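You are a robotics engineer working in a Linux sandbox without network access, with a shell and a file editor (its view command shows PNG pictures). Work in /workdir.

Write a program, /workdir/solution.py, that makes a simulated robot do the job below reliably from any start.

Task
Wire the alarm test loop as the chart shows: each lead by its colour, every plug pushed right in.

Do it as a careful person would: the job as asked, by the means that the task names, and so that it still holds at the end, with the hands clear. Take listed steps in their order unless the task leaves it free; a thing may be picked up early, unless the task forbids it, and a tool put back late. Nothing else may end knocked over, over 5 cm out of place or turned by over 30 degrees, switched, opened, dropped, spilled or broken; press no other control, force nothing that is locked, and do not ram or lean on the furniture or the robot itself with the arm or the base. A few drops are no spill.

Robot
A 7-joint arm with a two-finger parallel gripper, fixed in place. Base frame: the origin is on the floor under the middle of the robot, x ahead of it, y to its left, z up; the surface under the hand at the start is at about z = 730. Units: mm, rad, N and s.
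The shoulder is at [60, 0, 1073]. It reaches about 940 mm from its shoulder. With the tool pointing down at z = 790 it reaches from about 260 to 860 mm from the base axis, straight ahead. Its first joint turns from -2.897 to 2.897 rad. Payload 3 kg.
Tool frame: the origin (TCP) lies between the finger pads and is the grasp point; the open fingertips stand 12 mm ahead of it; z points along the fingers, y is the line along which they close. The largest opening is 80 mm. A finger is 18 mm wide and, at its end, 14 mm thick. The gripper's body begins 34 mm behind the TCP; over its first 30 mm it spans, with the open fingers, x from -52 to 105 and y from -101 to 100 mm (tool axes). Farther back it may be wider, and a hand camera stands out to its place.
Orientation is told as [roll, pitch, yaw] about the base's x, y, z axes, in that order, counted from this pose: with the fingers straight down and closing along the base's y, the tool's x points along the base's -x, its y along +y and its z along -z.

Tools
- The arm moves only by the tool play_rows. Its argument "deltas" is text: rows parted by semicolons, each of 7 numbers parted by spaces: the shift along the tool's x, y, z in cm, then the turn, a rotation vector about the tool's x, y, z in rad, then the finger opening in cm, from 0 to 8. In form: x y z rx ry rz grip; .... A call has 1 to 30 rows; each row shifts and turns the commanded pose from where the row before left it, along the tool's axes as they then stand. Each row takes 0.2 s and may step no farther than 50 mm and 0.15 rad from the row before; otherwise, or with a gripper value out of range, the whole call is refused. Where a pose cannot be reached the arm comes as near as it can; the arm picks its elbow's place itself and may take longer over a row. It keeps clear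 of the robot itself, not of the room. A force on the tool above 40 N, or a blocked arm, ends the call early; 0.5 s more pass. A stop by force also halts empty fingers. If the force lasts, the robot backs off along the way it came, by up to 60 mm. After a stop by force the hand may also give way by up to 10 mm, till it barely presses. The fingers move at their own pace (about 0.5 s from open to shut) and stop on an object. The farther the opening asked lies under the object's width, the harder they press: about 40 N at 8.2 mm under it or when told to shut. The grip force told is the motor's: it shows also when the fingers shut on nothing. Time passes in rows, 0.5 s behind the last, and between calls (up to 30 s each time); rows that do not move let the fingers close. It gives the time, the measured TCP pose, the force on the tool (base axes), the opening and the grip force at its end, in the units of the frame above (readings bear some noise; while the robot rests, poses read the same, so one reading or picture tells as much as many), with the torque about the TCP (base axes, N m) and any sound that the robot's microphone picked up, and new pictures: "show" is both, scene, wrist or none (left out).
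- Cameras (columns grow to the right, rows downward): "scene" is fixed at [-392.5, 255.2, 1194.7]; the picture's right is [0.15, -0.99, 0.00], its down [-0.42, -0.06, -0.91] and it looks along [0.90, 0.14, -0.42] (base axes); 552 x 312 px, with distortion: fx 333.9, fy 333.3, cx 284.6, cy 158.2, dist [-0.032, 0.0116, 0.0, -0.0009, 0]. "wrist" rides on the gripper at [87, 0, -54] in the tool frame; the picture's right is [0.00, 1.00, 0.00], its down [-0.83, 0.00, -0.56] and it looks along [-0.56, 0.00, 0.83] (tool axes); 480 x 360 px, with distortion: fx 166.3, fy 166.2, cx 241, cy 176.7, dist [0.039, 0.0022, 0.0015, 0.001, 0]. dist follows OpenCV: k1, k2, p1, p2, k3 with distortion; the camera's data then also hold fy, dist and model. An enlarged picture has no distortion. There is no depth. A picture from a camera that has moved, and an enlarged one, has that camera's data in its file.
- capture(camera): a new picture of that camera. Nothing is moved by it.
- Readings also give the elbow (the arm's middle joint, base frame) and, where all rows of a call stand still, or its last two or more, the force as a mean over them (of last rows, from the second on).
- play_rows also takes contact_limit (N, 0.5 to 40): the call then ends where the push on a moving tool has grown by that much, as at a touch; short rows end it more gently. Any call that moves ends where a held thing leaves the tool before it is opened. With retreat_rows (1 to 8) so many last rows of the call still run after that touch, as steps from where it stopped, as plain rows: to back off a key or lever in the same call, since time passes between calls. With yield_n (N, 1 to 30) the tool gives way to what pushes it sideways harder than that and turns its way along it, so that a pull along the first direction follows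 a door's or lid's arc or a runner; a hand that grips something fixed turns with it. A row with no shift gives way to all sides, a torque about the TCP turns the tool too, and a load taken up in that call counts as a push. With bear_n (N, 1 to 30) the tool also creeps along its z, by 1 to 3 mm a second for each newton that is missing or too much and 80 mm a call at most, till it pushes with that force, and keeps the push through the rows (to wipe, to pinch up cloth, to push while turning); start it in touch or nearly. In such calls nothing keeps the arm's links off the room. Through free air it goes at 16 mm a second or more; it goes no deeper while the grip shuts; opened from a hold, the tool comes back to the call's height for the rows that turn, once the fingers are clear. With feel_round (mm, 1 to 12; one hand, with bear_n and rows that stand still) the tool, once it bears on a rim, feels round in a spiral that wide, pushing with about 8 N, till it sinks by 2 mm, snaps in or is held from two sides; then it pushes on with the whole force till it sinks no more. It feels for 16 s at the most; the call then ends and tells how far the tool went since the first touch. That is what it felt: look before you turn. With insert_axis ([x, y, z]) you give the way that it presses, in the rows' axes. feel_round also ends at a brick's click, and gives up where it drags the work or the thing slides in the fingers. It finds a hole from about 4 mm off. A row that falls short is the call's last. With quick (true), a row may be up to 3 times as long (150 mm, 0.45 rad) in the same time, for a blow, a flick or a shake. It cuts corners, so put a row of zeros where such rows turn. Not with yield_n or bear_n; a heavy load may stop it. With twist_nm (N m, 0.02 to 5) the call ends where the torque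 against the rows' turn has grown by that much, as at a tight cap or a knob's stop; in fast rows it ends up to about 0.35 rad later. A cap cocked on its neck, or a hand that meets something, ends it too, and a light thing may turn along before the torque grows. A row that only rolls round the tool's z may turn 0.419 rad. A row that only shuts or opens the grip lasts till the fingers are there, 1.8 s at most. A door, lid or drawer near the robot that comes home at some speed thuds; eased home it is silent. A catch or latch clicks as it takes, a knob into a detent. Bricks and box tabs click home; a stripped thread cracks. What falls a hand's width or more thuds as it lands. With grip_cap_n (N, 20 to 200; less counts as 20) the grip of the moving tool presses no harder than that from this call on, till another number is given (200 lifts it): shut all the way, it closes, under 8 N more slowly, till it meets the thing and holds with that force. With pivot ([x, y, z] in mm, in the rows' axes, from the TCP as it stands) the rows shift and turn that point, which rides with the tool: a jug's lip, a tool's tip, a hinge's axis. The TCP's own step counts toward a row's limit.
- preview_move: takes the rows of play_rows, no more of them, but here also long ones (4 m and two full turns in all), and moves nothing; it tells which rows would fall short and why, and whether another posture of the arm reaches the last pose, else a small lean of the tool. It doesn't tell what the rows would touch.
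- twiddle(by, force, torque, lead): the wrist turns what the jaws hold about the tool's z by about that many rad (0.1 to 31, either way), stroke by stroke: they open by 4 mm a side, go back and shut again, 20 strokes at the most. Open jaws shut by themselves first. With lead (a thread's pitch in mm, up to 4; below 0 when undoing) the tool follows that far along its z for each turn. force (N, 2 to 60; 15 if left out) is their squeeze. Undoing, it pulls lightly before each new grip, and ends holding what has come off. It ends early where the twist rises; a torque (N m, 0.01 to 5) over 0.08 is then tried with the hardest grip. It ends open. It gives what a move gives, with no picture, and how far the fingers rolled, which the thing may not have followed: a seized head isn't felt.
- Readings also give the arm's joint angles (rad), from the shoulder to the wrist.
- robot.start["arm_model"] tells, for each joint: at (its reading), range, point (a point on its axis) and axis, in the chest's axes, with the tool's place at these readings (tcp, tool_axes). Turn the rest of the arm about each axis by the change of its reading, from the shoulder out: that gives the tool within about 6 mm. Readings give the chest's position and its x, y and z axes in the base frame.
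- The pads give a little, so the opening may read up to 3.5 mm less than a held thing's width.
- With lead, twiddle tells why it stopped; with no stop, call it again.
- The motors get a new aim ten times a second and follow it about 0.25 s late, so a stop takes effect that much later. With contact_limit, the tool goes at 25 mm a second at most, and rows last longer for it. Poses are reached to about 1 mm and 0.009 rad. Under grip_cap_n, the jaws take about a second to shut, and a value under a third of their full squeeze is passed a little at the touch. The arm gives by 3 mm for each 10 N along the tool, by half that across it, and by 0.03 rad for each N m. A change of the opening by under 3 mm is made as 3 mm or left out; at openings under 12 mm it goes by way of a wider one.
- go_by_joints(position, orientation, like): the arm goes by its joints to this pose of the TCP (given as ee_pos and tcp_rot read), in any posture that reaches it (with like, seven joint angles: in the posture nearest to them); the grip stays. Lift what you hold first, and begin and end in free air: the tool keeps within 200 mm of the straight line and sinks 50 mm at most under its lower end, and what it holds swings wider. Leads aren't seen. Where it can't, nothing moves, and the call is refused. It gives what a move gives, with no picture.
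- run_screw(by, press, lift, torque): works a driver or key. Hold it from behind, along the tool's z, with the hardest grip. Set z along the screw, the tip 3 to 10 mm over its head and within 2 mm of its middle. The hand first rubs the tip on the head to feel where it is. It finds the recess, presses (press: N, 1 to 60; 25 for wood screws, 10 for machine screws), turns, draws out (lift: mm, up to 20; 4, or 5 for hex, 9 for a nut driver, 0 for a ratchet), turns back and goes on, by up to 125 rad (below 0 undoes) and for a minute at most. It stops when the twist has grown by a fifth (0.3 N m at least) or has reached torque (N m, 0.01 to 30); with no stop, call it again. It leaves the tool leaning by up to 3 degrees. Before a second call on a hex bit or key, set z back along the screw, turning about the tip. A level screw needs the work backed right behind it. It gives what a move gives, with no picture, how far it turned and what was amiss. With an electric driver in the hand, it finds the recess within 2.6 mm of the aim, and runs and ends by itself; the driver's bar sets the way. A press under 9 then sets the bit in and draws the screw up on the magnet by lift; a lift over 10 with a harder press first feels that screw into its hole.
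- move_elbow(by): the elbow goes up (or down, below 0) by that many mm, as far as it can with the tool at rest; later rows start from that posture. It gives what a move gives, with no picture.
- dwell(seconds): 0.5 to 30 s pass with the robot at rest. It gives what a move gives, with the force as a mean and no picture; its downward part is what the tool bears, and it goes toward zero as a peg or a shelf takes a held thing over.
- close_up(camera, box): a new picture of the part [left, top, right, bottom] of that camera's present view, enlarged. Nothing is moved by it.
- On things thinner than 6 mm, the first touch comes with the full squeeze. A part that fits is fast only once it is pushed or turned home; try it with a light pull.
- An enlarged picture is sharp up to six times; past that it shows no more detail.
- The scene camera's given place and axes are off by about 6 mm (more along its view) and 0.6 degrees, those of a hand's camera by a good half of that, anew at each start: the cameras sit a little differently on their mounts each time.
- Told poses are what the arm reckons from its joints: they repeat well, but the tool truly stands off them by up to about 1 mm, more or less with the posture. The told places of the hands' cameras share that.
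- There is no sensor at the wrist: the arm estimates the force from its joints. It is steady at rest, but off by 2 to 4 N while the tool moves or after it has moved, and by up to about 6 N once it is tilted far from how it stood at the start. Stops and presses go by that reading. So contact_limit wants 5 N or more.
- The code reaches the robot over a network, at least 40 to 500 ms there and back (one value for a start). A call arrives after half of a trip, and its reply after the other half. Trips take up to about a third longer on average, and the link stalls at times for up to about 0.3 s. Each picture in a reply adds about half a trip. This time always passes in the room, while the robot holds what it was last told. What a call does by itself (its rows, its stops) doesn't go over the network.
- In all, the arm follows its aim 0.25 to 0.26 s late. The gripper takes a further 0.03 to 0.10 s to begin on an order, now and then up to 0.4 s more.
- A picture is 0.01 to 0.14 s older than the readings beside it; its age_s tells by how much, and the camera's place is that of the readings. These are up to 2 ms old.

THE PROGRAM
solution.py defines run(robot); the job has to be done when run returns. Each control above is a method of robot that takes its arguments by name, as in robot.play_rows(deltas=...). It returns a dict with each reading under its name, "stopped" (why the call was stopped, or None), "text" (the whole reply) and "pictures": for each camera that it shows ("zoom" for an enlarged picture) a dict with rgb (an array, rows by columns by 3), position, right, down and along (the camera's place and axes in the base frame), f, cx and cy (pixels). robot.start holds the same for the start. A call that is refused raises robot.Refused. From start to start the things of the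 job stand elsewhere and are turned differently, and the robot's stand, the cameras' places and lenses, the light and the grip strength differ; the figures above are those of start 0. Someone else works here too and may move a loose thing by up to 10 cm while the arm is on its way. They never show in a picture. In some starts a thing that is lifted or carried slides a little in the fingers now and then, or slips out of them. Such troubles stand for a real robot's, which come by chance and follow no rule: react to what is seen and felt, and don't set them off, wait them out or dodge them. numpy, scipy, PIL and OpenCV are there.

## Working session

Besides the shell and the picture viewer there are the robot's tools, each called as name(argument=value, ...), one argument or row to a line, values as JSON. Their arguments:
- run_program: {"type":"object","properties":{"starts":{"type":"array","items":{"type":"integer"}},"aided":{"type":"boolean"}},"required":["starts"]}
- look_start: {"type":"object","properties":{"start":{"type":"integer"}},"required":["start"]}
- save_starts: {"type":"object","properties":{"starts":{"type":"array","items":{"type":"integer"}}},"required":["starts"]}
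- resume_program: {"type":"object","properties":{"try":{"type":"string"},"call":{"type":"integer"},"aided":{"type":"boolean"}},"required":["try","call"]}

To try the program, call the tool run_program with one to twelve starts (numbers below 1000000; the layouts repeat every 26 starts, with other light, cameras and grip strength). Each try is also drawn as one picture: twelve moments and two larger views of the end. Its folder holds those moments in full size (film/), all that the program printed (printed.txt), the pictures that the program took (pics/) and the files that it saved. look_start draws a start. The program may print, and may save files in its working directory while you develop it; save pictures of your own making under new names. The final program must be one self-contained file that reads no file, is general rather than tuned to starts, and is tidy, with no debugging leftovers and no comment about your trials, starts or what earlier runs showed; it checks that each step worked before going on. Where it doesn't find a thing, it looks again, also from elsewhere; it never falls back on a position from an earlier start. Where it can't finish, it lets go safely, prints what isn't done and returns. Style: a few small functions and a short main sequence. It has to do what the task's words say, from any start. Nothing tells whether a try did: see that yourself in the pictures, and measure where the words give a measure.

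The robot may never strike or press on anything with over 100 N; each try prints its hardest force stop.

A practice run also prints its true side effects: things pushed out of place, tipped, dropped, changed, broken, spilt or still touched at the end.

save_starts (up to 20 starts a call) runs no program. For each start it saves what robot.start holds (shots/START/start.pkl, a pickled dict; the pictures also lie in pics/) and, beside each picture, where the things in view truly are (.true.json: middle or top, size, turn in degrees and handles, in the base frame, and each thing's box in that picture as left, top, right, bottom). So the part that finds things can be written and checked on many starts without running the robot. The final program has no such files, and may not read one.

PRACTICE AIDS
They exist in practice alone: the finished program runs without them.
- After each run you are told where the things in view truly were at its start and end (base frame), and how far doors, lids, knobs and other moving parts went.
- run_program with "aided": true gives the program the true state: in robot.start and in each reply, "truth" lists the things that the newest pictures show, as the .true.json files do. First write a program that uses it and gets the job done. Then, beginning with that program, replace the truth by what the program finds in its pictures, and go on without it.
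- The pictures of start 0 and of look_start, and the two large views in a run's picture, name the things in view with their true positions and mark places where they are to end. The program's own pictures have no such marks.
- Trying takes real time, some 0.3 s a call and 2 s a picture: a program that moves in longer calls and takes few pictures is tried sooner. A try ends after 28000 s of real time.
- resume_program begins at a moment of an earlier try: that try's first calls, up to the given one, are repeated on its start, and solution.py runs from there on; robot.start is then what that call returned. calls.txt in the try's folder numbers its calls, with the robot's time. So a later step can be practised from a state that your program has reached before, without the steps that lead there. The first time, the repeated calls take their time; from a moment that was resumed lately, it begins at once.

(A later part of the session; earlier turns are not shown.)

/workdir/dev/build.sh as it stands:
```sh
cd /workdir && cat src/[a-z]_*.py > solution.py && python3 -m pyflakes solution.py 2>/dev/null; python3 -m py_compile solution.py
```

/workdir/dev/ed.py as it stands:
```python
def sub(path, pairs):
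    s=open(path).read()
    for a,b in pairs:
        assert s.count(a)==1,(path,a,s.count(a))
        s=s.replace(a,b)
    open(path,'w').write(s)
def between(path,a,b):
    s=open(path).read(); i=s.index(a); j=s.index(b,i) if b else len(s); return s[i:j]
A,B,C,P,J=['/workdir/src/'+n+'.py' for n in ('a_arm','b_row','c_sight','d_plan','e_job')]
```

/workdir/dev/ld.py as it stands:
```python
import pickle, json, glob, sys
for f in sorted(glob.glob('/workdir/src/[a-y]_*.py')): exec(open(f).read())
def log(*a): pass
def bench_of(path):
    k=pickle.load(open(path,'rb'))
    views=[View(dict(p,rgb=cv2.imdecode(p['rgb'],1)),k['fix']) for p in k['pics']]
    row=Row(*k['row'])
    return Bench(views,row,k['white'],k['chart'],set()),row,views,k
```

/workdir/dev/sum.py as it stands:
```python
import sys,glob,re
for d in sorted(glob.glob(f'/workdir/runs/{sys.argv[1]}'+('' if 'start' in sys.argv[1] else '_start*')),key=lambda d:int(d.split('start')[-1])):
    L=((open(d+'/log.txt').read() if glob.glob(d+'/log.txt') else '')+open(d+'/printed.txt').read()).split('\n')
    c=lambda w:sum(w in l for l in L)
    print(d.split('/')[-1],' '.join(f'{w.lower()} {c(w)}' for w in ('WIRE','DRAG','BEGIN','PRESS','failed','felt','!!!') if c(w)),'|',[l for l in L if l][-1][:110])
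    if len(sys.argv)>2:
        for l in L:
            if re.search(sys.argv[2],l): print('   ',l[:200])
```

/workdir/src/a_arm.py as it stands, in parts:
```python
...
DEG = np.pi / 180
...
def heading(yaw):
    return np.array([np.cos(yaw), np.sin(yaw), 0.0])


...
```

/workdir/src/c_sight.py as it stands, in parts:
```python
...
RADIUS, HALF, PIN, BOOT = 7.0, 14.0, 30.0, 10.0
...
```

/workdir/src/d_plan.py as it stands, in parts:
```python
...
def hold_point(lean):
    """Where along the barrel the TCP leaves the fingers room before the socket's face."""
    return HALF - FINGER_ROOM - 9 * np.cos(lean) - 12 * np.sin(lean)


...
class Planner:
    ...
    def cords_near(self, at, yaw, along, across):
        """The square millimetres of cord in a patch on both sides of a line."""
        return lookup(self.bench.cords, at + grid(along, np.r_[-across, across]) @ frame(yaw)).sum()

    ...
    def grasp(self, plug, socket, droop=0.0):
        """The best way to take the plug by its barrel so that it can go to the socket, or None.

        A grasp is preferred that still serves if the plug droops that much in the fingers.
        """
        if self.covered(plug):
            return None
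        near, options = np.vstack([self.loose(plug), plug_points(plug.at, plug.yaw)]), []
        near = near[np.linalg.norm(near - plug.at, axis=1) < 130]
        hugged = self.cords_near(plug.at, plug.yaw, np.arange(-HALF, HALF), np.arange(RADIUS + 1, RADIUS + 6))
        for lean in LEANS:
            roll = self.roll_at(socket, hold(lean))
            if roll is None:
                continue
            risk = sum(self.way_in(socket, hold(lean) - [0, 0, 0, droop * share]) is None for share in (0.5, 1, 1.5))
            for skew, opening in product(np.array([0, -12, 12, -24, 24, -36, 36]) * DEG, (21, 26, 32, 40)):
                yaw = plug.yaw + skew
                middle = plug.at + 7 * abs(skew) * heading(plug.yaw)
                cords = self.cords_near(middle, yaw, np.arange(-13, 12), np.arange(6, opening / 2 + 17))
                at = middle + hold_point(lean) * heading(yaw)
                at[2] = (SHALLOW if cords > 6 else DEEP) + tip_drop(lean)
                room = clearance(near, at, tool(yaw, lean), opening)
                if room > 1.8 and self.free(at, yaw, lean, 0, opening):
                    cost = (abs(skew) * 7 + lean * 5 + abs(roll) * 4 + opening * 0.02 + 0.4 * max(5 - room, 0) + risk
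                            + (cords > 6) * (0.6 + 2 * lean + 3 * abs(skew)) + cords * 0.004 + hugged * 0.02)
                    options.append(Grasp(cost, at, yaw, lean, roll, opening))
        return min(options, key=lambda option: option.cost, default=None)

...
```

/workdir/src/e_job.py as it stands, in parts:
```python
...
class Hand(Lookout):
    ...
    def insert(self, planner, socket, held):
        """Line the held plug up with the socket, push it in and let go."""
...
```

View /workdir/dev/m.png

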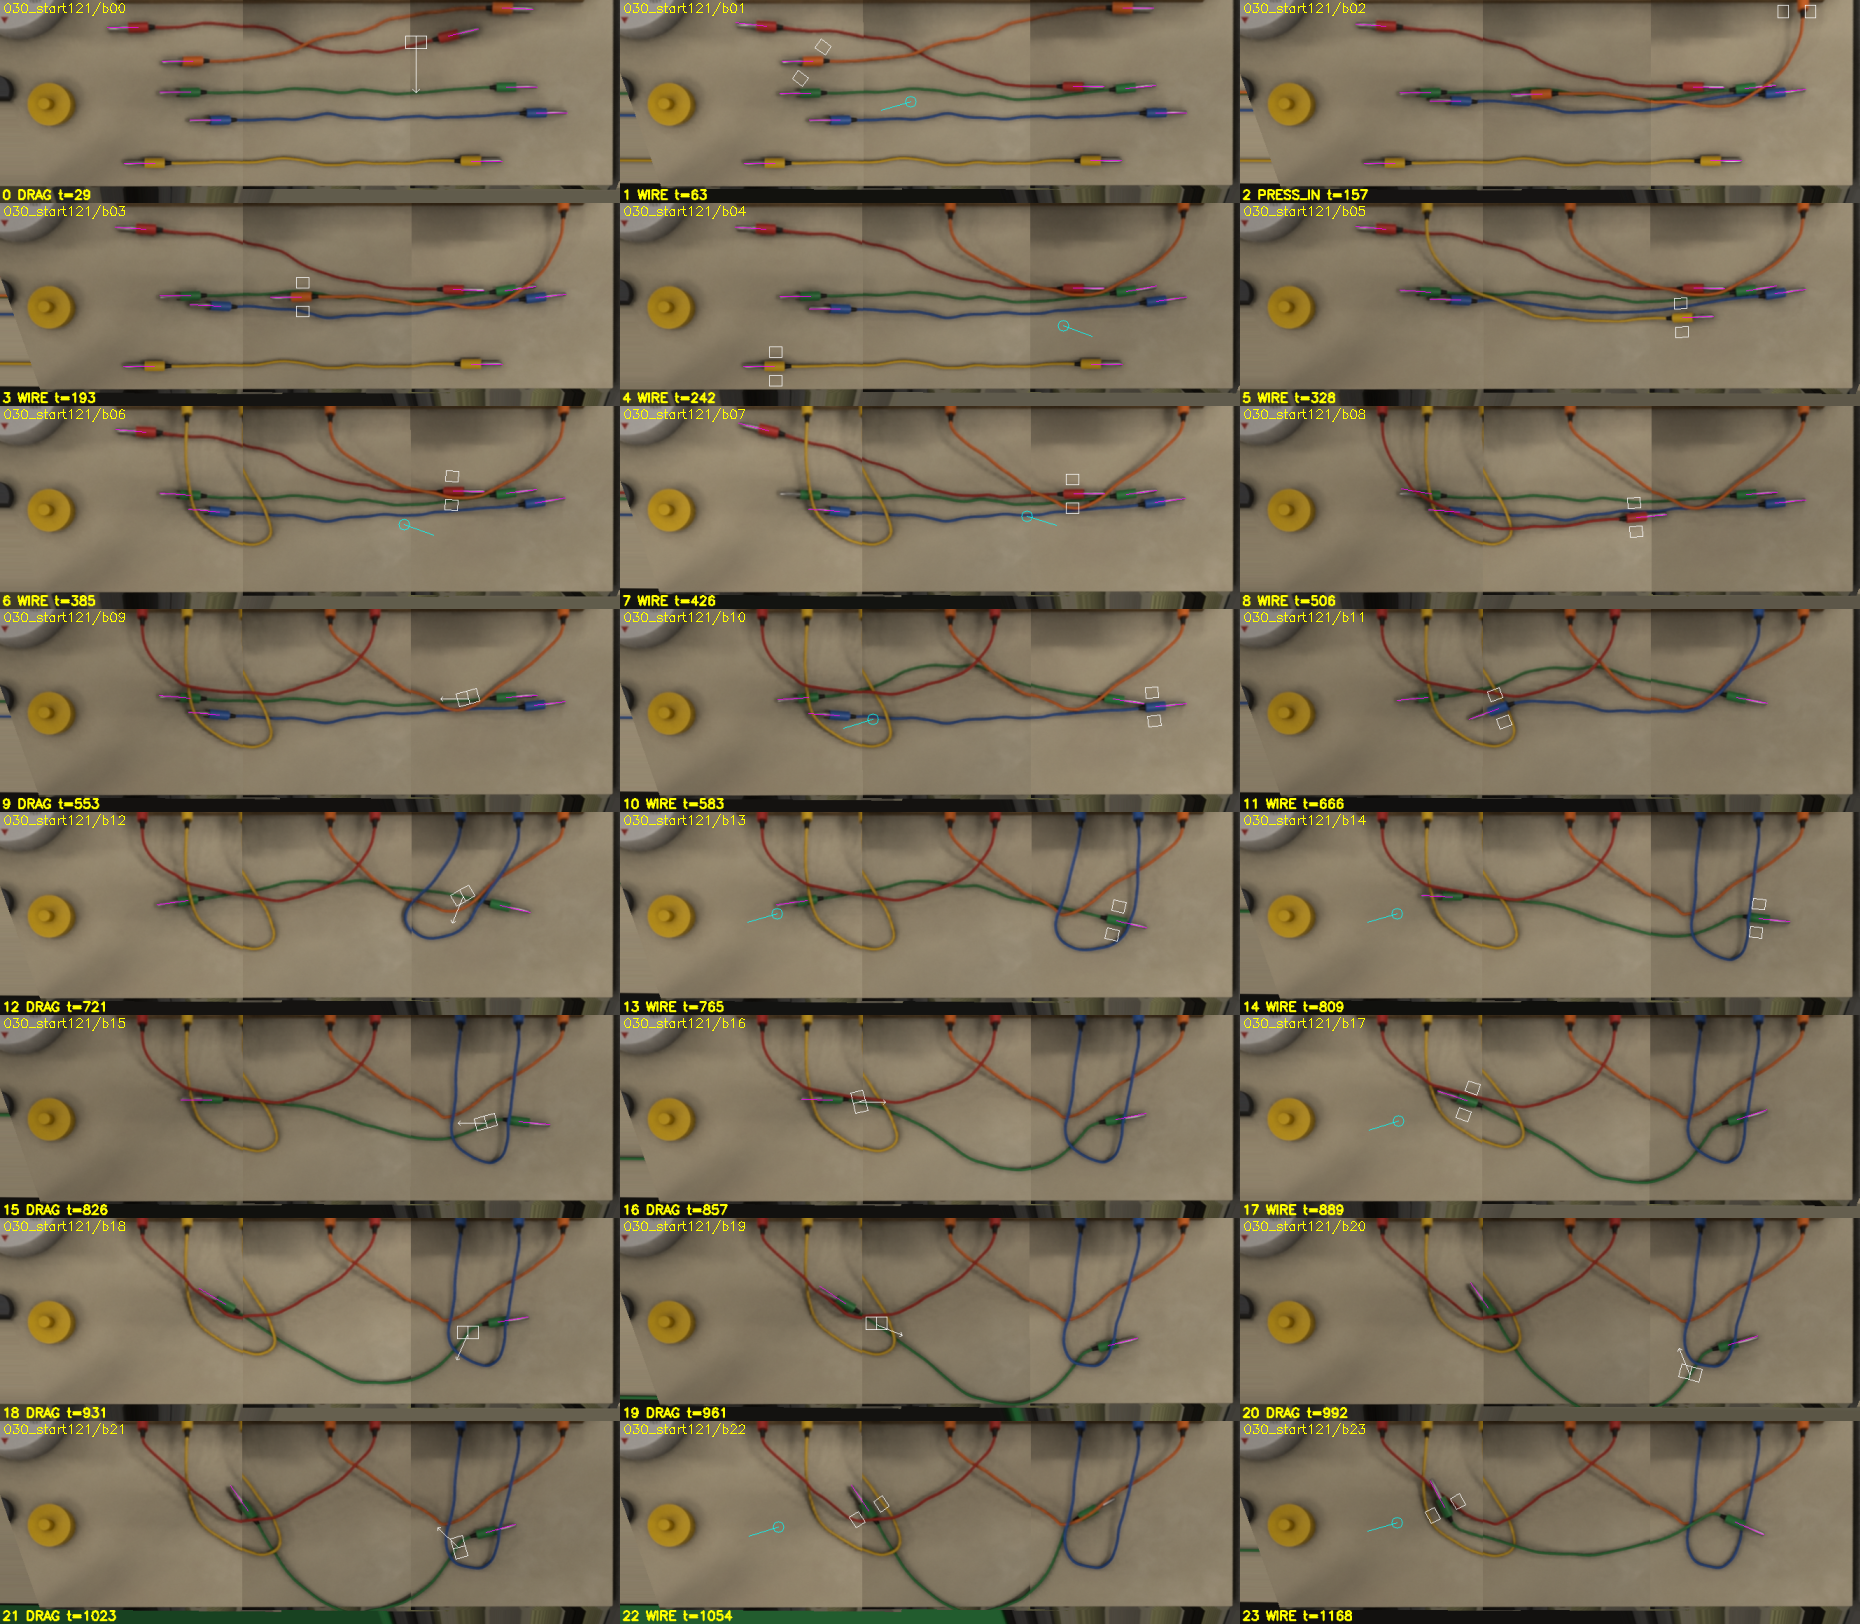

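```bash
cd /workdir && cp -r src dev/src_030 && cat > dev/x9.py <<'EOF'
import sys; sys.path.insert(0,'/workdir/dev')
from ed import *
sub(P,[("""        hugged = self.cords_near(plug.at, plug.yaw, np.arange(-HALF, HALF), np.arange(RADIUS + 1, RADIUS + 6))
""",""),
("* DEG, (21, 26, 32, 40)):","* DEG, (18, 21, 26, 32, 40)):"),
("""                at = middle + hold_point(lean) * heading(yaw)
""","""                trapped = self.cords_near(middle, yaw, np.arange(-13, 12), np.arange(RADIUS + 1, opening / 2 + 1))
                at = middle + hold_point(lean) * heading(yaw)
"""),
("+ cords * 0.004 + hugged * 0.02)","+ cords * 0.004 + trapped * 0.03)")])
EOF
python3 dev/x9.py && sh dev/build.sh; cat dev/t_step.py; for f in runs/030_start121/s06.pkl runs/030_start121/s17.pkl runs/029_start104/s09.pkl runs/029_start106/s13.pkl runs/030_start127/s03.pkl; do python3 dev/t_step.py $f | head -5; done
```

```text
exec(open('/workdir/dev/ld.py').read())
import time
class A(Arm):
    def __init__(s): s.shoulder=np.array([60,0,1073.])
def draw(b,move):
    print('  ',move.func.__name__,*[(COLOURS[a.colour],a.at[:2].round(0).tolist()) if isinstance(a,Plug) else (round(a.cost,1),round(a.lean/DEG)) if isinstance(a,(Grasp,Drag)) else a for a in move.args if not isinstance(a,Planner)])
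    raise StopIteration
for f in sys.argv[1:]:
    bench,row,views,k=bench_of(f)
    j=Job.__new__(Job); j.arm=A(); j.row=row; j.chart=k['chart']; j.fast=set(bench.plugged); j.chance=np.random.default_rng(0); j.tries=Counter()
    t=time.time(); print(f[5:],end='')
    try: print(j.step(bench))
    except StopIteration: pass
030_start121/s06.pkl   wire ('red', [147.0, -122.0]) (np.float64(5.5), 10) 0 ('red', [83.0, -152.0])
030_start121/s17.pkl   wire ('green', [-176.0, -123.0]) (np.float64(4.4), 10) 6 ('green', [-276.0, -146.0])
029_start104/s09.pkl   wire ('yellow', [141.0, -129.0]) (np.float64(4.7), 10) 2
029_start106/s13.pkl   wire ('blue', [-155.0, -113.0]) (np.float64(5.2), 10) 7
030_start127/s03.pkl   wire ('red', [83.0, -134.0]) (np.float64(4.4), 10) 5
```

run_program(
  starts=[130,131,132,133,135,136,137,139,147,151,154,155],
)

```text
start 130: the program ran to its end; ended at 1374 s after 606 calls; force stops 0; side effects: none; picture: runs/031_start130/film.png
truly, at the start (base frame, mm): red lead middle [317.0, 433.0, 733.0]; red plug middle [84.0, 392.0, 737.0], turned 100.0 degrees; red plug middle [550.0, 471.0, 737.0], turned 100.0 degrees; yellow lead middle [479.0, 298.0, 733.0]; yellow plug middle [243.0, 289.0, 737.0], turned 92.0 degrees; yellow plug middle [715.0, 310.0, 737.0], turned 92.0 degrees; green lead middle [422.0, 487.0, 733.0]; green plug middle [187.0, 478.0, 737.0], turned 93.0 degrees; green plug middle [658.0, 499.0, 737.0], turned 93.0 degrees; blue lead middle [320.0, 343.0, 733.0]; blue plug middle [84.0, 343.0, 737.0], turned 90.0 degrees; blue plug middle [556.0, 344.0, 737.0], turned 90.0 degrees; orange lead middle [413.0, 411.0, 733.0]; orange plug middle [179.0, 381.0, 737.0], turned 97.0 degrees; orange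 plug middle [647.0, 443.0, 737.0], turned 97.0 degrees; yellow dust cap middle [-15.0, 370.0, 744.0], turned 0.0 degrees
truly, at the end (base frame, mm): red lead middle [278.0, 424.0, 742.0]; red plug middle [115.0, 516.0, 761.0], turned 0.0 degrees; red plug middle [439.0, 516.0, 761.0], turned -179.0 degrees; yellow lead middle [253.0, 399.0, 748.0]; yellow plug middle [248.0, 516.0, 761.0], turned 1.0 degrees; yellow plug middle [173.0, 516.0, 761.0], turned -180.0 degrees; green lead middle [407.0, 397.0, 741.0]; green plug middle [514.0, 516.0, 761.0], turned 0.0 degrees; green plug middle [306.0, 516.0, 761.0], turned -180.0 degrees; blue lead middle [606.0, 390.0, 740.0]; blue plug middle [647.0, 516.0, 761.0], turned 0.0 degrees; blue plug middle [572.0, 516.0, 761.0], turned -180.0 degrees; orange lead middle [543.0, 426.0, 749.0]; orange plug middle [705.0, 516.0, 761.0], turned -180.0 degrees; orange plug middle [381.0, 516.0, 761.0], turned 0.0 degrees

start 131: the program ran to its end; ended at 988 s after 554 calls; force stops 0; side effects: none; picture: runs/031_start131/film.png
truly, at the start (base frame, mm): red lead middle [457.0, 486.0, 733.0]; red plug middle [221.0, 488.0, 737.0], turned 92.0 degrees; red plug middle [693.0, 481.0, 737.0], turned 91.0 degrees; yellow lead middle [516.0, 305.0, 733.0]; yellow plug middle [280.0, 294.0, 737.0], turned 93.0 degrees; yellow plug middle [752.0, 318.0, 737.0], turned 93.0 degrees; green lead middle [379.0, 466.0, 733.0]; green plug middle [143.0, 478.0, 737.0], turned 88.0 degrees; green plug middle [614.0, 464.0, 737.0], turned 88.0 degrees; blue lead middle [395.0, 390.0, 733.0]; blue plug middle [159.0, 395.0, 737.0], turned 89.0 degrees; blue plug middle [631.0, 387.0, 737.0], turned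 89.0 degrees; orange lead middle [517.0, 418.0, 733.0]; orange plug middle [281.0, 429.0, 737.0], turned 87.0 degrees; orange plug middle [753.0, 408.0, 737.0], turned 87.0 degrees; alarm cover middle [-15.0, 540.0, 752.0], turned 0.0 degrees
truly, at the end (base frame, mm): red lead middle [321.0, 431.0, 743.0]; red plug middle [489.0, 516.0, 761.0], turned -2.0 degrees; red plug middle [165.0, 516.0, 761.0], turned -3.0 degrees; yellow lead middle [263.0, 388.0, 745.0]; yellow plug middle [298.0, 516.0, 761.0], turned 0.0 degrees; yellow plug middle [223.0, 516.0, 761.0], turned 180.0 degrees; green lead middle [463.0, 396.0, 742.0]; green plug middle [564.0, 516.0, 761.0], turned 0.0 degrees; green plug middle [356.0, 516.0, 761.0], turned 180.0 degrees; blue lead middle [658.0, 389.0, 742.0]; blue plug middle [697.0, 516.0, 761.0], turned 0.0 degrees; blue plug middle [622.0, 516.0, 761.0], turned -180.0 degrees; orange lead middle [592.0, 424.0, 742.0]; orange plug middle [431.0, 516.0, 761.0], turned 0.0 degrees; orange plug middle [755.0, 516.0, 761.0], turned 180.0 degrees

start 132: the program ran to its end; ended at 1002 s after 517 calls; force stops 0; side effects: none; picture: runs/031_start132/film.png
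truly, at the start (base frame, mm): red lead middle [489.0, 495.0, 733.0]; red plug middle [253.0, 500.0, 737.0], turned 88.0 degrees; red plug middle [725.0, 487.0, 737.0], turned 88.0 degrees; yellow lead middle [480.0, 301.0, 733.0]; yellow plug middle [244.0, 296.0, 737.0], turned 92.0 degrees; yellow plug middle [716.0, 308.0, 737.0], turned 92.0 degrees; green lead middle [500.0, 387.0, 733.0]; green plug middle [264.0, 377.0, 737.0], turned 93.0 degrees; green plug middle [736.0, 399.0, 737.0], turned 93.0 degrees; blue lead middle [268.0, 453.0, 733.0]; blue plug middle [34.0, 427.0, 737.0], turned 96.0 degrees; blue plug middle [503.0, 475.0, 737.0], turned 93.0 degrees; orange lead middle [403.0, 453.0, 733.0]; orange plug middle [168.0, 431.0, 737.0], turned 96.0 degrees; orange plug middle [638.0, 479.0, 737.0], turned 96.0 degrees
truly, at the end (base frame, mm): red lead middle [275.0, 422.0, 751.0]; red plug middle [115.0, 516.0, 761.0], turned -179.0 degrees; red plug middle [439.0, 516.0, 761.0], turned 0.0 degrees; yellow lead middle [251.0, 406.0, 742.0]; yellow plug middle [248.0, 516.0, 761.0], turned 0.0 degrees; yellow plug middle [173.0, 516.0, 761.0], turned -180.0 degrees; green lead middle [412.0, 396.0, 742.0]; green plug middle [306.0, 516.0, 761.0], turned 0.0 degrees; green plug middle [514.0, 516.0, 761.0], turned -179.0 degrees; blue lead middle [620.0, 391.0, 740.0]; blue plug middle [647.0, 516.0, 761.0], turned 0.0 degrees; blue plug middle [572.0, 516.0, 761.0], turned -180.0 degrees; orange lead middle [545.0, 424.0, 747.0]; orange plug middle [705.0, 516.0, 761.0], turned 0.0 degrees; orange plug middle [381.0, 516.0, 761.0], turned 180.0 degrees

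start 133: the program ran to its end; ended at 892 s after 496 calls; force stops 0; side effects: none; picture: runs/031_start133/film.png
truly, at the start (base frame, mm): red lead middle [359.0, 435.0, 733.0]; red plug middle [126.0, 469.0, 737.0], turned 82.0 degrees; red plug middle [592.0, 399.0, 737.0], turned 81.0 degrees; yellow lead middle [391.0, 340.0, 733.0]; yellow plug middle [161.0, 382.0, 737.0], turned 85.0 degrees; yellow plug middle [621.0, 296.0, 737.0], turned 82.0 degrees; green lead middle [518.0, 350.0, 733.0]; green plug middle [283.0, 378.0, 737.0], turned 83.0 degrees; green plug middle [753.0, 324.0, 737.0], turned 85.0 degrees; blue lead middle [406.0, 367.0, 735.0]; blue plug middle [179.0, 339.0, 737.0], turned 84.0 degrees; blue plug middle [597.0, 490.0, 737.0], turned 137.0 degrees; orange lead middle [444.0, 469.0, 733.0]; orange plug middle [210.0, 505.0, 737.0], turned 82.0 degrees; orange plug middle [677.0, 436.0, 737.0], turned 82.0 degrees; yellow dust cap middle [35.0, 370.0, 744.0], turned 0.0 degrees
truly, at the end (base frame, mm): red lead middle [325.0, 426.0, 741.0]; red plug middle [489.0, 516.0, 761.0], turned 0.0 degrees; red plug middle [165.0, 516.0, 761.0], turned -180.0 degrees; yellow lead middle [286.0, 396.0, 743.0]; yellow plug middle [298.0, 516.0, 761.0], turned 1.0 degrees; yellow plug middle [223.0, 516.0, 761.0], turned -180.0 degrees; green lead middle [463.0, 396.0, 743.0]; green plug middle [356.0, 516.0, 761.0], turned 0.0 degrees; green plug middle [564.0, 516.0, 761.0], turned 180.0 degrees; blue lead middle [672.0, 390.0, 742.0]; blue plug middle [697.0, 516.0, 761.0], turned 0.0 degrees; blue plug middle [622.0, 516.0, 761.0], turned -179.0 degrees; orange lead middle [597.0, 426.0, 742.0];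 orange plug middle [431.0, 516.0, 761.0], turned 0.0 degrees; orange plug middle [755.0, 516.0, 761.0], turned -180.0 degrees

start 135: the program ran to its end; ended at 1053 s after 572 calls; force stops 1, the hardest at 47 N; side effects: none; picture: runs/031_start135/film.png
truly, at the start (base frame, mm): red lead middle [315.0, 516.0, 733.0]; red plug middle [79.0, 516.0, 737.0], turned 89.0 degrees; red plug middle [551.0, 513.0, 737.0], turned 90.0 degrees; yellow lead middle [499.0, 344.0, 733.0]; yellow plug middle [263.0, 351.0, 737.0], turned 89.0 degrees; yellow plug middle [735.0, 340.0, 737.0], turned 89.0 degrees; green lead middle [465.0, 396.0, 733.0]; green plug middle [229.0, 397.0, 737.0], turned 90.0 degrees; green plug middle [701.0, 397.0, 737.0], turned 90.0 degrees; blue lead middle [355.0, 433.0, 733.0]; blue plug middle [119.0, 434.0, 737.0], turned 90.0 degrees; blue plug middle [591.0, 434.0, 737.0], turned 90.0 degrees; orange lead middle [432.0, 540.0, 733.0]; orange plug middle [198.0, 559.0, 737.0], turned 80.0 degrees; orange plug middle [668.0, 548.0, 737.0], turned 93.0 degrees; yellow dust cap middle [-15.0, 420.0, 744.0], turned 0.0 degrees
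truly, at the end (base frame, mm): red lead middle [275.0, 478.0, 744.0]; red plug middle [439.0, 566.0, 761.0], turned 0.0 degrees; red plug middle [115.0, 566.0, 761.0], turned -175.0 degrees; yellow lead middle [262.0, 455.0, 744.0]; yellow plug middle [248.0, 566.0, 761.0], turned 0.0 degrees; yellow plug middle [173.0, 566.0, 761.0], turned 180.0 degrees; green lead middle [409.0, 447.0, 746.0]; green plug middle [514.0, 566.0, 761.0], turned -180.0 degrees; green plug middle [306.0, 566.0, 761.0], turned 0.0 degrees; blue lead middle [594.0, 440.0, 742.0]; blue plug middle [647.0, 566.0, 761.0], turned 0.0 degrees; blue plug middle [572.0, 566.0, 761.0], turned 180.0 degrees; orange lead middle [544.0, 477.0, 745.0]; orange plug middle [381.0, 566.0, 761.0], turned -180.0 degrees; orange plug middle [705.0, 566.0, 761.0], turned 0.0 degrees

start 136: the program ran to its end; ended at 890 s after 504 calls; force stops 0; side effects: none; picture: runs/031_start136/film.png
truly, at the start (base frame, mm): red lead middle [349.0, 424.0, 734.0]; red plug middle [115.0, 452.0, 737.0], turned 83.0 degrees; red plug middle [583.0, 395.0, 737.0], turned 86.0 degrees; yellow lead middle [463.0, 315.0, 733.0]; yellow plug middle [228.0, 300.0, 737.0], turned 95.0 degrees; yellow plug middle [698.0, 337.0, 737.0], turned 94.0 degrees; green lead middle [443.0, 428.0, 733.0]; green plug middle [214.0, 485.0, 737.0], turned 76.0 degrees; green plug middle [674.0, 389.0, 737.0], turned 81.0 degrees; blue lead middle [355.0, 324.0, 734.0]; blue plug middle [120.0, 336.0, 737.0], turned 87.0 degrees; blue plug middle [589.0, 295.0, 737.0], turned 80.0 degrees; orange lead middle [459.0, 418.0, 734.0]; orange plug middle [224.0, 431.0, 737.0], turned 91.0 degrees; orange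 plug middle [688.0, 447.0, 737.0], turned 106.0 degrees; yellow dust cap middle [-15.0, 370.0, 744.0], turned 0.0 degrees
truly, at the end (base frame, mm): red lead middle [276.0, 424.0, 744.0]; red plug middle [439.0, 516.0, 761.0], turned 0.0 degrees; red plug middle [115.0, 516.0, 761.0], turned -180.0 degrees; yellow lead middle [233.0, 393.0, 741.0]; yellow plug middle [248.0, 516.0, 761.0], turned 0.0 degrees; yellow plug middle [173.0, 516.0, 761.0], turned 180.0 degrees; green lead middle [412.0, 396.0, 742.0]; green plug middle [306.0, 516.0, 761.0], turned 0.0 degrees; green plug middle [514.0, 516.0, 761.0], turned -180.0 degrees; blue lead middle [620.0, 390.0, 740.0]; blue plug middle [572.0, 516.0, 761.0], turned 0.0 degrees; blue plug middle [647.0, 516.0, 761.0], turned -180.0 degrees; orange lead middle [544.0, 422.0, 748.0]; orange plug middle [705.0, 516.0, 761.0], turned 0.0 degrees; orange plug middle [381.0, 516.0, 761.0], turned -180.0 degrees

start 137: the program ran to its end; ended at 1078 s after 514 calls; force stops 0; side effects: none; picture: runs/031_start137/film.png
truly, at the start (base frame, mm): red lead middle [269.0, 472.0, 733.0]; red plug middle [505.0, 474.0, 737.0], turned 90.0 degrees; yellow lead middle [441.0, 307.0, 733.0]; yellow plug middle [677.0, 307.0, 737.0], turned 90.0 degrees; green lead middle [319.0, 386.0, 733.0]; green plug middle [83.0, 392.0, 737.0], turned 89.0 degrees; green plug middle [555.0, 382.0, 737.0], turned 89.0 degrees; blue lead middle [309.0, 336.0, 733.0]; blue plug middle [73.0, 336.0, 737.0], turned 90.0 degrees; blue plug middle [545.0, 337.0, 737.0], turned 90.0 degrees; orange lead middle [382.0, 495.0, 733.0]; orange plug middle [617.0, 498.0, 737.0], turned 93.0 degrees
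truly, at the end (base frame, mm): red lead middle [227.0, 424.0, 741.0]; red plug middle [65.0, 516.0, 761.0], turned 0.0 degrees; red plug middle [389.0, 516.0, 761.0], turned -180.0 degrees; yellow lead middle [182.0, 392.0, 743.0]; yellow plug middle [198.0, 516.0, 761.0], turned 1.0 degrees; yellow plug middle [123.0, 516.0, 761.0], turned -180.0 degrees; green lead middle [365.0, 396.0, 742.0]; green plug middle [464.0, 516.0, 761.0], turned 0.0 degrees; green plug middle [256.0, 516.0, 761.0], turned 180.0 degrees; blue lead middle [565.0, 389.0, 743.0]; blue plug middle [522.0, 516.0, 761.0], turned 0.0 degrees; blue plug middle [597.0, 516.0, 761.0], turned -180.0 degrees; orange lead middle [497.0, 424.0, 743.0]; orange plug middle [655.0, 516.0, 761.0], turned 1.0 degrees; orange plug middle [331.0, 516.0, 761.0], turned 180.0 degrees

start 139: the program ran to its end; ended at 1112 s after 587 calls; force stops 0; side effects: none; picture: runs/031_start139/film.png
truly, at the start (base frame, mm): red lead middle [387.0, 448.0, 733.0]; red plug middle [152.0, 432.0, 737.0], turned 94.0 degrees; red plug middle [623.0, 461.0, 737.0], turned 94.0 degrees; yellow lead middle [428.0, 273.0, 733.0]; yellow plug middle [192.0, 275.0, 737.0], turned 90.0 degrees; yellow plug middle [664.0, 274.0, 737.0], turned 90.0 degrees; green lead middle [548.0, 374.0, 733.0]; green plug middle [312.0, 382.0, 737.0], turned 88.0 degrees; green plug middle [784.0, 367.0, 737.0], turned 88.0 degrees; blue lead middle [446.0, 395.0, 733.0]; blue plug middle [210.0, 386.0, 737.0], turned 92.0 degrees; blue plug middle [682.0, 406.0, 737.0], turned 92.0 degrees; orange lead middle [506.0, 481.0, 733.0]; orange plug middle [270.0, 474.0, 737.0], turned 92.0 degrees; orange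 plug middle [742.0, 489.0, 737.0], turned 92.0 degrees; alarm cover middle [-15.0, 540.0, 752.0], turned 0.0 degrees
truly, at the end (base frame, mm): red lead middle [326.0, 425.0, 742.0]; red plug middle [165.0, 516.0, 761.0], turned 0.0 degrees; red plug middle [489.0, 516.0, 761.0], turned -180.0 degrees; yellow lead middle [285.0, 392.0, 742.0]; yellow plug middle [298.0, 516.0, 761.0], turned 0.0 degrees; yellow plug middle [223.0, 516.0, 761.0], turned 180.0 degrees; green lead middle [470.0, 401.0, 757.0]; green plug middle [356.0, 516.0, 761.0], turned 0.0 degrees; green plug middle [564.0, 516.0, 761.0], turned -180.0 degrees; blue lead middle [602.0, 418.0, 750.0]; blue plug middle [622.0, 516.0, 761.0], turned 0.0 degrees; blue plug middle [697.0, 516.0, 761.0], turned -180.0 degrees; orange lead middle [595.0, 428.0, 744.0]; orange plug middle [431.0, 516.0, 761.0], turned -180.0 degrees; orange plug middle [755.0, 516.0, 761.0], turned 0.0 degrees

start 147: the program ran to its end; ended at 990 s after 495 calls; force stops 0; side effects: none; picture: runs/031_start147/film.png
truly, at the start (base frame, mm): red lead middle [280.0, 467.0, 733.0]; red plug middle [47.0, 480.0, 737.0], turned 92.0 degrees; red plug middle [511.0, 469.0, 737.0], turned 103.0 degrees; yellow lead middle [307.0, 286.0, 733.0]; yellow plug middle [71.0, 286.0, 737.0], turned 90.0 degrees; yellow plug middle [543.0, 288.0, 737.0], turned 90.0 degrees; green lead middle [357.0, 390.0, 733.0]; green plug middle [121.0, 387.0, 737.0], turned 91.0 degrees; green plug middle [593.0, 394.0, 737.0], turned 91.0 degrees; blue lead middle [399.0, 351.0, 733.0]; blue plug middle [163.0, 347.0, 737.0], turned 91.0 degrees; blue plug middle [635.0, 357.0, 737.0], turned 91.0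 degrees; orange lead middle [356.0, 472.0, 734.0]; orange plug middle [125.0, 432.0, 737.0], turned 91.0 degrees; orange plug middle [587.0, 506.0, 737.0], turned 88.0 degrees; alarm cover middle [-115.0, 540.0, 752.0], turned 0.0 degrees
truly, at the end (base frame, mm): red lead middle [226.0, 428.0, 741.0]; red plug middle [389.0, 516.0, 761.0], turned 0.0 degrees; red plug middle [65.0, 516.0, 761.0], turned -179.0 degrees; yellow lead middle [198.0, 437.0, 740.0]; yellow plug middle [123.0, 516.0, 761.0], turned 0.0 degrees; yellow plug middle [198.0, 516.0, 761.0], turned -179.0 degrees; green lead middle [362.0, 396.0, 742.0]; green plug middle [464.0, 516.0, 761.0], turned 0.0 degrees; green plug middle [256.0, 516.0, 761.0], turned -180.0 degrees; blue lead middle [572.0, 389.0, 742.0]; blue plug middle [522.0, 516.0, 761.0], turned 0.0 degrees; blue plug middle [597.0, 516.0, 761.0], turned -179.0 degrees; orange lead middle [494.0, 429.0, 744.0]; orange plug middle [655.0, 516.0, 761.0], turned -180.0 degrees; orange plug middle [331.0, 516.0, 761.0], turned 0.0 degrees

start 151: the program ran to its end; ended at 1126 s after 583 calls; force stops 0; side effects: none; picture: runs/031_start151/film.png
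truly, at the start (base frame, mm): red lead middle [409.0, 400.0, 733.0]; red plug middle [173.0, 396.0, 737.0], turned 91.0 degrees; red plug middle [642.0, 427.0, 737.0], turned 106.0 degrees; yellow lead middle [424.0, 284.0, 733.0]; yellow plug middle [188.0, 283.0, 737.0], turned 91.0 degrees; yellow plug middle [660.0, 288.0, 737.0], turned 91.0 degrees; green lead middle [507.0, 428.0, 733.0]; green plug middle [278.0, 485.0, 737.0], turned 76.0 degrees; green plug middle [736.0, 374.0, 737.0], turned 77.0 degrees; blue lead middle [397.0, 329.0, 733.0]; blue plug middle [162.0, 335.0, 737.0], turned 89.0 degrees; blue plug middle [633.0, 325.0, 737.0], turned 89.0 degrees; orange lead middle [395.0, 498.0, 733.0]; orange plug middle [159.0, 496.0, 737.0], turned 91.0 degrees; orange plug middle [631.0, 502.0, 737.0], turned 91.0 degrees
truly, at the end (base frame, mm): red lead middle [326.0, 425.0, 742.0]; red plug middle [165.0, 516.0, 761.0], turned 0.0 degrees; red plug middle [489.0, 516.0, 761.0], turned 180.0 degrees; yellow lead middle [271.0, 389.0, 742.0]; yellow plug middle [223.0, 516.0, 761.0], turned 0.0 degrees; yellow plug middle [298.0, 516.0, 761.0], turned -180.0 degrees; green lead middle [464.0, 396.0, 743.0]; green plug middle [356.0, 516.0, 761.0], turned 0.0 degrees; green plug middle [564.0, 516.0, 761.0], turned 180.0 degrees; blue lead middle [628.0, 453.0, 740.0]; blue plug middle [622.0, 516.0, 761.0], turned 0.0 degrees; blue plug middle [697.0, 516.0, 761.0], turned -180.0 degrees; orange lead middle [597.0, 427.0, 741.0]; orange plug middle [431.0, 516.0, 761.0], turned 0.0 degrees; orange plug middle [755.0, 516.0, 761.0], turned 180.0 degrees

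start 154: the program ran to its end; ended at 1108 s after 548 calls; force stops 0; side effects: none; picture: runs/031_start154/film.png
truly, at the start (base frame, mm): red lead middle [337.0, 461.0, 733.0]; red plug middle [572.0, 481.0, 737.0], turned 95.0 degrees; yellow lead middle [508.0, 278.0, 733.0]; yellow plug middle [272.0, 275.0, 737.0], turned 91.0 degrees; yellow plug middle [744.0, 283.0, 737.0], turned 91.0 degrees; green lead middle [427.0, 373.0, 733.0]; green plug middle [191.0, 375.0, 737.0], turned 90.0 degrees; green plug middle [662.0, 373.0, 737.0], turned 90.0 degrees; blue lead middle [414.0, 321.0, 733.0]; blue plug middle [179.0, 332.0, 737.0], turned 88.0 degrees; blue plug middle [650.0, 313.0, 737.0], turned 88.0 degrees; orange lead middle [552.0, 452.0, 733.0]; orange plug middle [316.0, 449.0, 737.0], turned 91.0 degrees; orange plug middle [788.0, 457.0, 737.0], turned 91.0 degrees
truly, at the end (base frame, mm): red lead middle [327.0, 425.0, 741.0]; red plug middle [165.0, 516.0, 761.0], turned 0.0 degrees; red plug middle [489.0, 516.0, 761.0], turned -180.0 degrees; yellow lead middle [273.0, 390.0, 741.0]; yellow plug middle [223.0, 516.0, 761.0], turned 0.0 degrees; yellow plug middle [298.0, 516.0, 761.0], turned -180.0 degrees; green lead middle [457.0, 396.0, 746.0]; green plug middle [356.0, 516.0, 761.0], turned -180.0 degrees; green plug middle [564.0, 516.0, 761.0], turned 0.0 degrees; blue lead middle [642.0, 392.0, 741.0]; blue plug middle [622.0, 516.0, 761.0], turned 0.0 degrees; blue plug middle [697.0, 516.0, 761.0], turned -180.0 degrees; orange lead middle [596.0, 423.0, 747.0]; orange plug middle [431.0, 516.0, 761.0], turned 0.0 degrees; orange plug middle [755.0, 516.0, 761.0], turned -179.0 degrees

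start 155: the program ran to its end; ended at 967 s after 520 calls; force stops 0; side effects: none; picture: runs/031_start155/film.png
truly, at the start (base frame, mm): red lead middle [407.0, 415.0, 733.0]; red plug middle [643.0, 412.0, 737.0], turned 90.0 degrees; yellow lead middle [518.0, 289.0, 733.0]; yellow plug middle [282.0, 292.0, 737.0], turned 89.0 degrees; yellow plug middle [754.0, 287.0, 737.0], turned 89.0 degrees; green lead middle [552.0, 352.0, 733.0]; green plug middle [316.0, 360.0, 737.0], turned 88.0 degrees; green plug middle [788.0, 345.0, 737.0], turned 88.0 degrees; blue lead middle [423.0, 311.0, 733.0]; blue plug middle [187.0, 313.0, 737.0], turned 90.0 degrees; blue plug middle [659.0, 311.0, 737.0], turned 90.0 degrees; orange lead middle [399.0, 479.0, 733.0]; orange plug middle [635.0, 465.0, 737.0], turned 86.0 degrees; yellow dust cap middle [35.0, 370.0, 744.0], turned 0.0 degrees
truly, at the end (base frame, mm): red lead middle [325.0, 426.0, 741.0]; red plug middle [489.0, 516.0, 761.0], turned 0.0 degrees; red plug middle [165.0, 516.0, 761.0], turned -180.0 degrees; yellow lead middle [264.0, 389.0, 742.0]; yellow plug middle [298.0, 516.0, 761.0], turned 0.0 degrees; yellow plug middle [223.0, 516.0, 761.0], turned 180.0 degrees; green lead middle [466.0, 396.0, 742.0]; green plug middle [356.0, 516.0, 761.0], turned 0.0 degrees; green plug middle [564.0, 516.0, 761.0], turned -180.0 degrees; blue lead middle [653.0, 389.0, 742.0]; blue plug middle [697.0, 516.0, 761.0], turned 0.0 degrees; blue plug middle [622.0, 516.0, 761.0], turned -180.0 degrees; orange lead middle [596.0, 426.0, 742.0]; orange plug middle [431.0, 516.0, 761.0], turned 0.0 degrees; orange plug middle [755.0, 516.0, 761.0], turned -180.0 degrees
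```

```bash
cd /workdir; python3 dev/sum.py 031 'failed|no snap|way (None|False)|ANEW|PRESS|hooked|!!!.*F at|thud' | cut -c1-110; grep -B4 -A2 'F at' runs/031_start135/log.txt | cut -c1-170; echo; echo "picks with 18 mm:"; grep -hA4 -E 'WIRE.*\] 18 ' runs/031_*/log.txt | grep -E 'WIRE|gap|!!!' | cut -c1-70
```

```text
031_start130 wire 13 drag 3 !!! 1 | 1374 gaps [-0.4 -0.9 -1.2 -0.3 -1.2 -0.6 -0.6 -1.7 -1.8 -1.2]
    834 #13 PLUG_ANEW c0.0 z40 [90.0 15.0 0.0] 24 6 green [-280.6 -128.0] -166.83
031_start131 wire 10 drag 3 press 1 !!! 1 | 988 gaps [-0.1 -0.6 -0.7 0.2 -0.6 -0.0 -0.6 -1.6 -1.8 -1.2]
    128 no snap
    138 #2 PRESS_IN c0.0 z40 [90.0 15.0 0.0] 24 0 1.69
031_start132 wire 10 drag 2 !!! 1 | 1002 gaps [-0.5 -1.3 -1.4 0.1 -1.0 -0.5 -0.2 -1.2 -1.7 -1.1]
031_start133 wire 10 drag 1 | 892 gaps [-0.9 -1.5 -1.7 -0.3 -0.9 -0.4 0.0 -1.2 -1.2 -0.6]
031_start135 wire 10 drag 5 felt 1 !!! 6 | 1053 gaps [-0.7 -1.1 -1.2 -0.3 -1.0 -0.6 -0.6 -1.5 -1.8 -1.0]
    716 hooked
    718 !!! {'stopped': 'stopped in row 5: F at 47 N ; '} [302.1 399.3 798.7] [-9.3 10.7 -2.4]
031_start136 wire 11 failed 1 felt 1 !!! 3 | 890 gaps [-0.6 -1.2 -1.2 -0.9 -1.8 -1.4 -0.1 -1.5 -2.0 -1.1]
    567 failed stopped in row 2: the held thing left the tool; the commanded pose is now the measured one
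031_start137 wire 10 drag 2 | 1078 gaps [-0.6 -1.2 -1.0 0.2 -1.0 -0.6 -0.1 -1.4 -1.6 -0.8]
031_start139 wire 10 drag 2 felt 2 !!! 6 | 1112 gaps [-0.5 -1.1 -1.1 -0.7 -1.5 -1.1 -0.0 -1.7 -1.8 -1.0]
    574 #9 PLUG_ANEW c0.0 z40 [90.0 15.0 0.0] 24 6 green [-266.1 -176.0] -159.55
    658 #10 PLUG_ANEW c0.0 z40 [90.0 15.0 0.0] 24 6 green [-266.1 -176.0] -159.55
031_start147 wire 10 drag 1 | 990 gaps [-0.6 -1.4 -1.3 -0.6 -1.5 -1.1 -0.9 -1.5 -1.9 -1.4]
031_start151 wire 10 drag 2 press 1 felt 1 !!! 3 | 1126 gaps [-0.1 -0.8 -0.9 -0.3 -1.2 -0.7 -0.3 -1.5 -1.9 -1.
    742 #11 PLUG_ANEW c0.0 z40 [90.0 15.0 0.0] 24 8 blue [-139.3 -158.0] -162.31
    886 no snap
    897 #13 PRESS_IN c0.0 z40 [90.0 15.0 0.0] 24 7 0
031_start154 wire 10 drag 4 !!! 1 | 1108 gaps [-0.0 -0.8 -0.8 -0.7 -1.4 -0.9 -0.3 -1.6 -1.9 -1.2]
031_start155 wire 10 drag 2 felt 1 !!! 3 | 967 gaps [0.0 -0.7 -0.5 0.1 -1.1 -0.5 -0.1 -1.2 -1.4 -0.8]
696 #12 DRAG [-128.1 -161.5 14.6] [90.0 6.0] [15.3 -37.0 0.0]
710 dragged [15.3 -37.0 -0.0] [-7.5 14.5 3.1] 0.00
716 !!! {'stopped': "stopped in row 2: the force on the tool changed by as much as was asked; the commanded pose now lies on the row's line, as far along as the tool got"
716 hooked
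718 !!! {'stopped': 'stopped in row 5: F at 47 N ; '} [302.1 399.3 798.7] [-9.3 10.7 -2.4]
721 !!! {'out of reach, approached as far as the arm can': "row 1 (row 1: the arm can't take that pose from this posture; short by 0.0 mm and 0.052 rad)"} [298.6 401.8 79
736 #13 WIRE green [-163.7 -213.7] -156.18 c1.4 z15 [-156.2 10.0 0.0] 26 6 green [-274.2 -152.0] -163.23

picks with 18 mm:
300 #5 WIRE orange [-74.0 -141.0] -180.00 c4.9 z18 [-180.0 10.0 0.0] 1
314 gap 12.60
479 #7 WIRE blue [-115.6 -163.3] -160.53 c4.1 z18 [-160.5 10.0 0.0] 18
493 gap 12.50
625 #9 WIRE orange [-77.5 -141.0] -180.00 c4.7 z18 [-180.0 10.0 0.0] 1
640 gap 12.50
267 #4 WIRE orange [-60.3 -166.5] -163.29 c4.1 z18 [-163.3 10.0 0.0] 1
280 gap 12.60
177 #3 WIRE red [65.8 -158.2] -33.38 c4.3 z18 [-33.4 10.0 0.0] 18 5
191 gap 12.70
442 #7 WIRE yellow [118.0 -162.0] 0.00 c4.6 z18 [0.0 10.0 0.0] 18 2
454 gap 12.70
213 #3 WIRE orange [-166.0 -125.6] -173.25 c5.5 z19 [-173.2 20.0 0.0] 
228 gap 12.60
303 #4 WIRE orange [-70.3 -144.8] -166.44 c4.5 z18 [-166.4 10.0 0.0] 1
318 gap 12.60
602 #9 WIRE yellow [127.0 -123.0] 0.00 c3.8 z18 [0.0 10.0 0.0] 18 2
616 gap 12.40
452 #7 WIRE yellow [133.0 -161.0] 0.00 c4.0 z18 [0.0 10.0 0.0] 18 2
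466 gap 12.20
```

```bash
cd /workdir && awk '$1>=530 && $1<=640' runs/031_start136/log.txt | grep -v push | cut -c1-170; grep -n "def shed" -A14 src/e_job.py
```

```text
532 in hand [-2.5 0.3 9.7] 5.84 was [-1.9 0.0 11.9] 10.00 0.99
532 way (30.0, np.float64(0.0))
537 entered 14.79 [-1.7 -8.5 1.3]
554 #8 WIRE orange [-167.9 -91.3] -176.55 c11.9 z20 [-212.5 25.0 0.0] 40 9 orange [-83.2 -152.0] -163.23
561 again [-0.7 -0.6 -0.0] 0.82
565 down [-0.4 2.1 2.6] [-0.7 4.5 4.5]
566 gap 11.20
567 !!! {'stopped': 'stopped in row 2: the held thing left the tool; '} [241.9 424.2 758.3] [2.1 1.0 -0.3]
567 failed stopped in row 2: the held thing left the tool; the commanded pose is now the measured one
585 #9 WIRE orange [-176.8 -92.7] 164.43 c9.7 z20 [140.4 25.0 0.0] 40 9 orange [-83.2 -152.0] -163.23
592 again [-1.8 -0.7 0.0] 1.00
596 down [0.0 -0.2 -0.2] [0.9 0.9 -0.3]
597 gap 12.60
161:    def shed(self):
162-        """Rise from among the cords, and shake off any that hangs on the fingers."""
163-        x, y, _ = self.here()
164-        rot = self.arm.aim[1]
165-        for aside in (0, 30, -30):
166-            self.arm.move((self.arm.aim[0] + UP * (70 - self.here()[2]), rot),
167-                          (self.row.to_base([x + aside, min(y, -85), 70]), rot), step=15)
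168-            for opening in (70, 0, 70) if aside else (70,):
169-                self.arm.jaws(opening)
170-            if self.rise(contact_limit=7):
171-                return
172-            log('hooked')
173-
174-    def pick(self, plug, grasp):
175-        """Take a plug that lies on the bench; gives how it is held, or None."""
```

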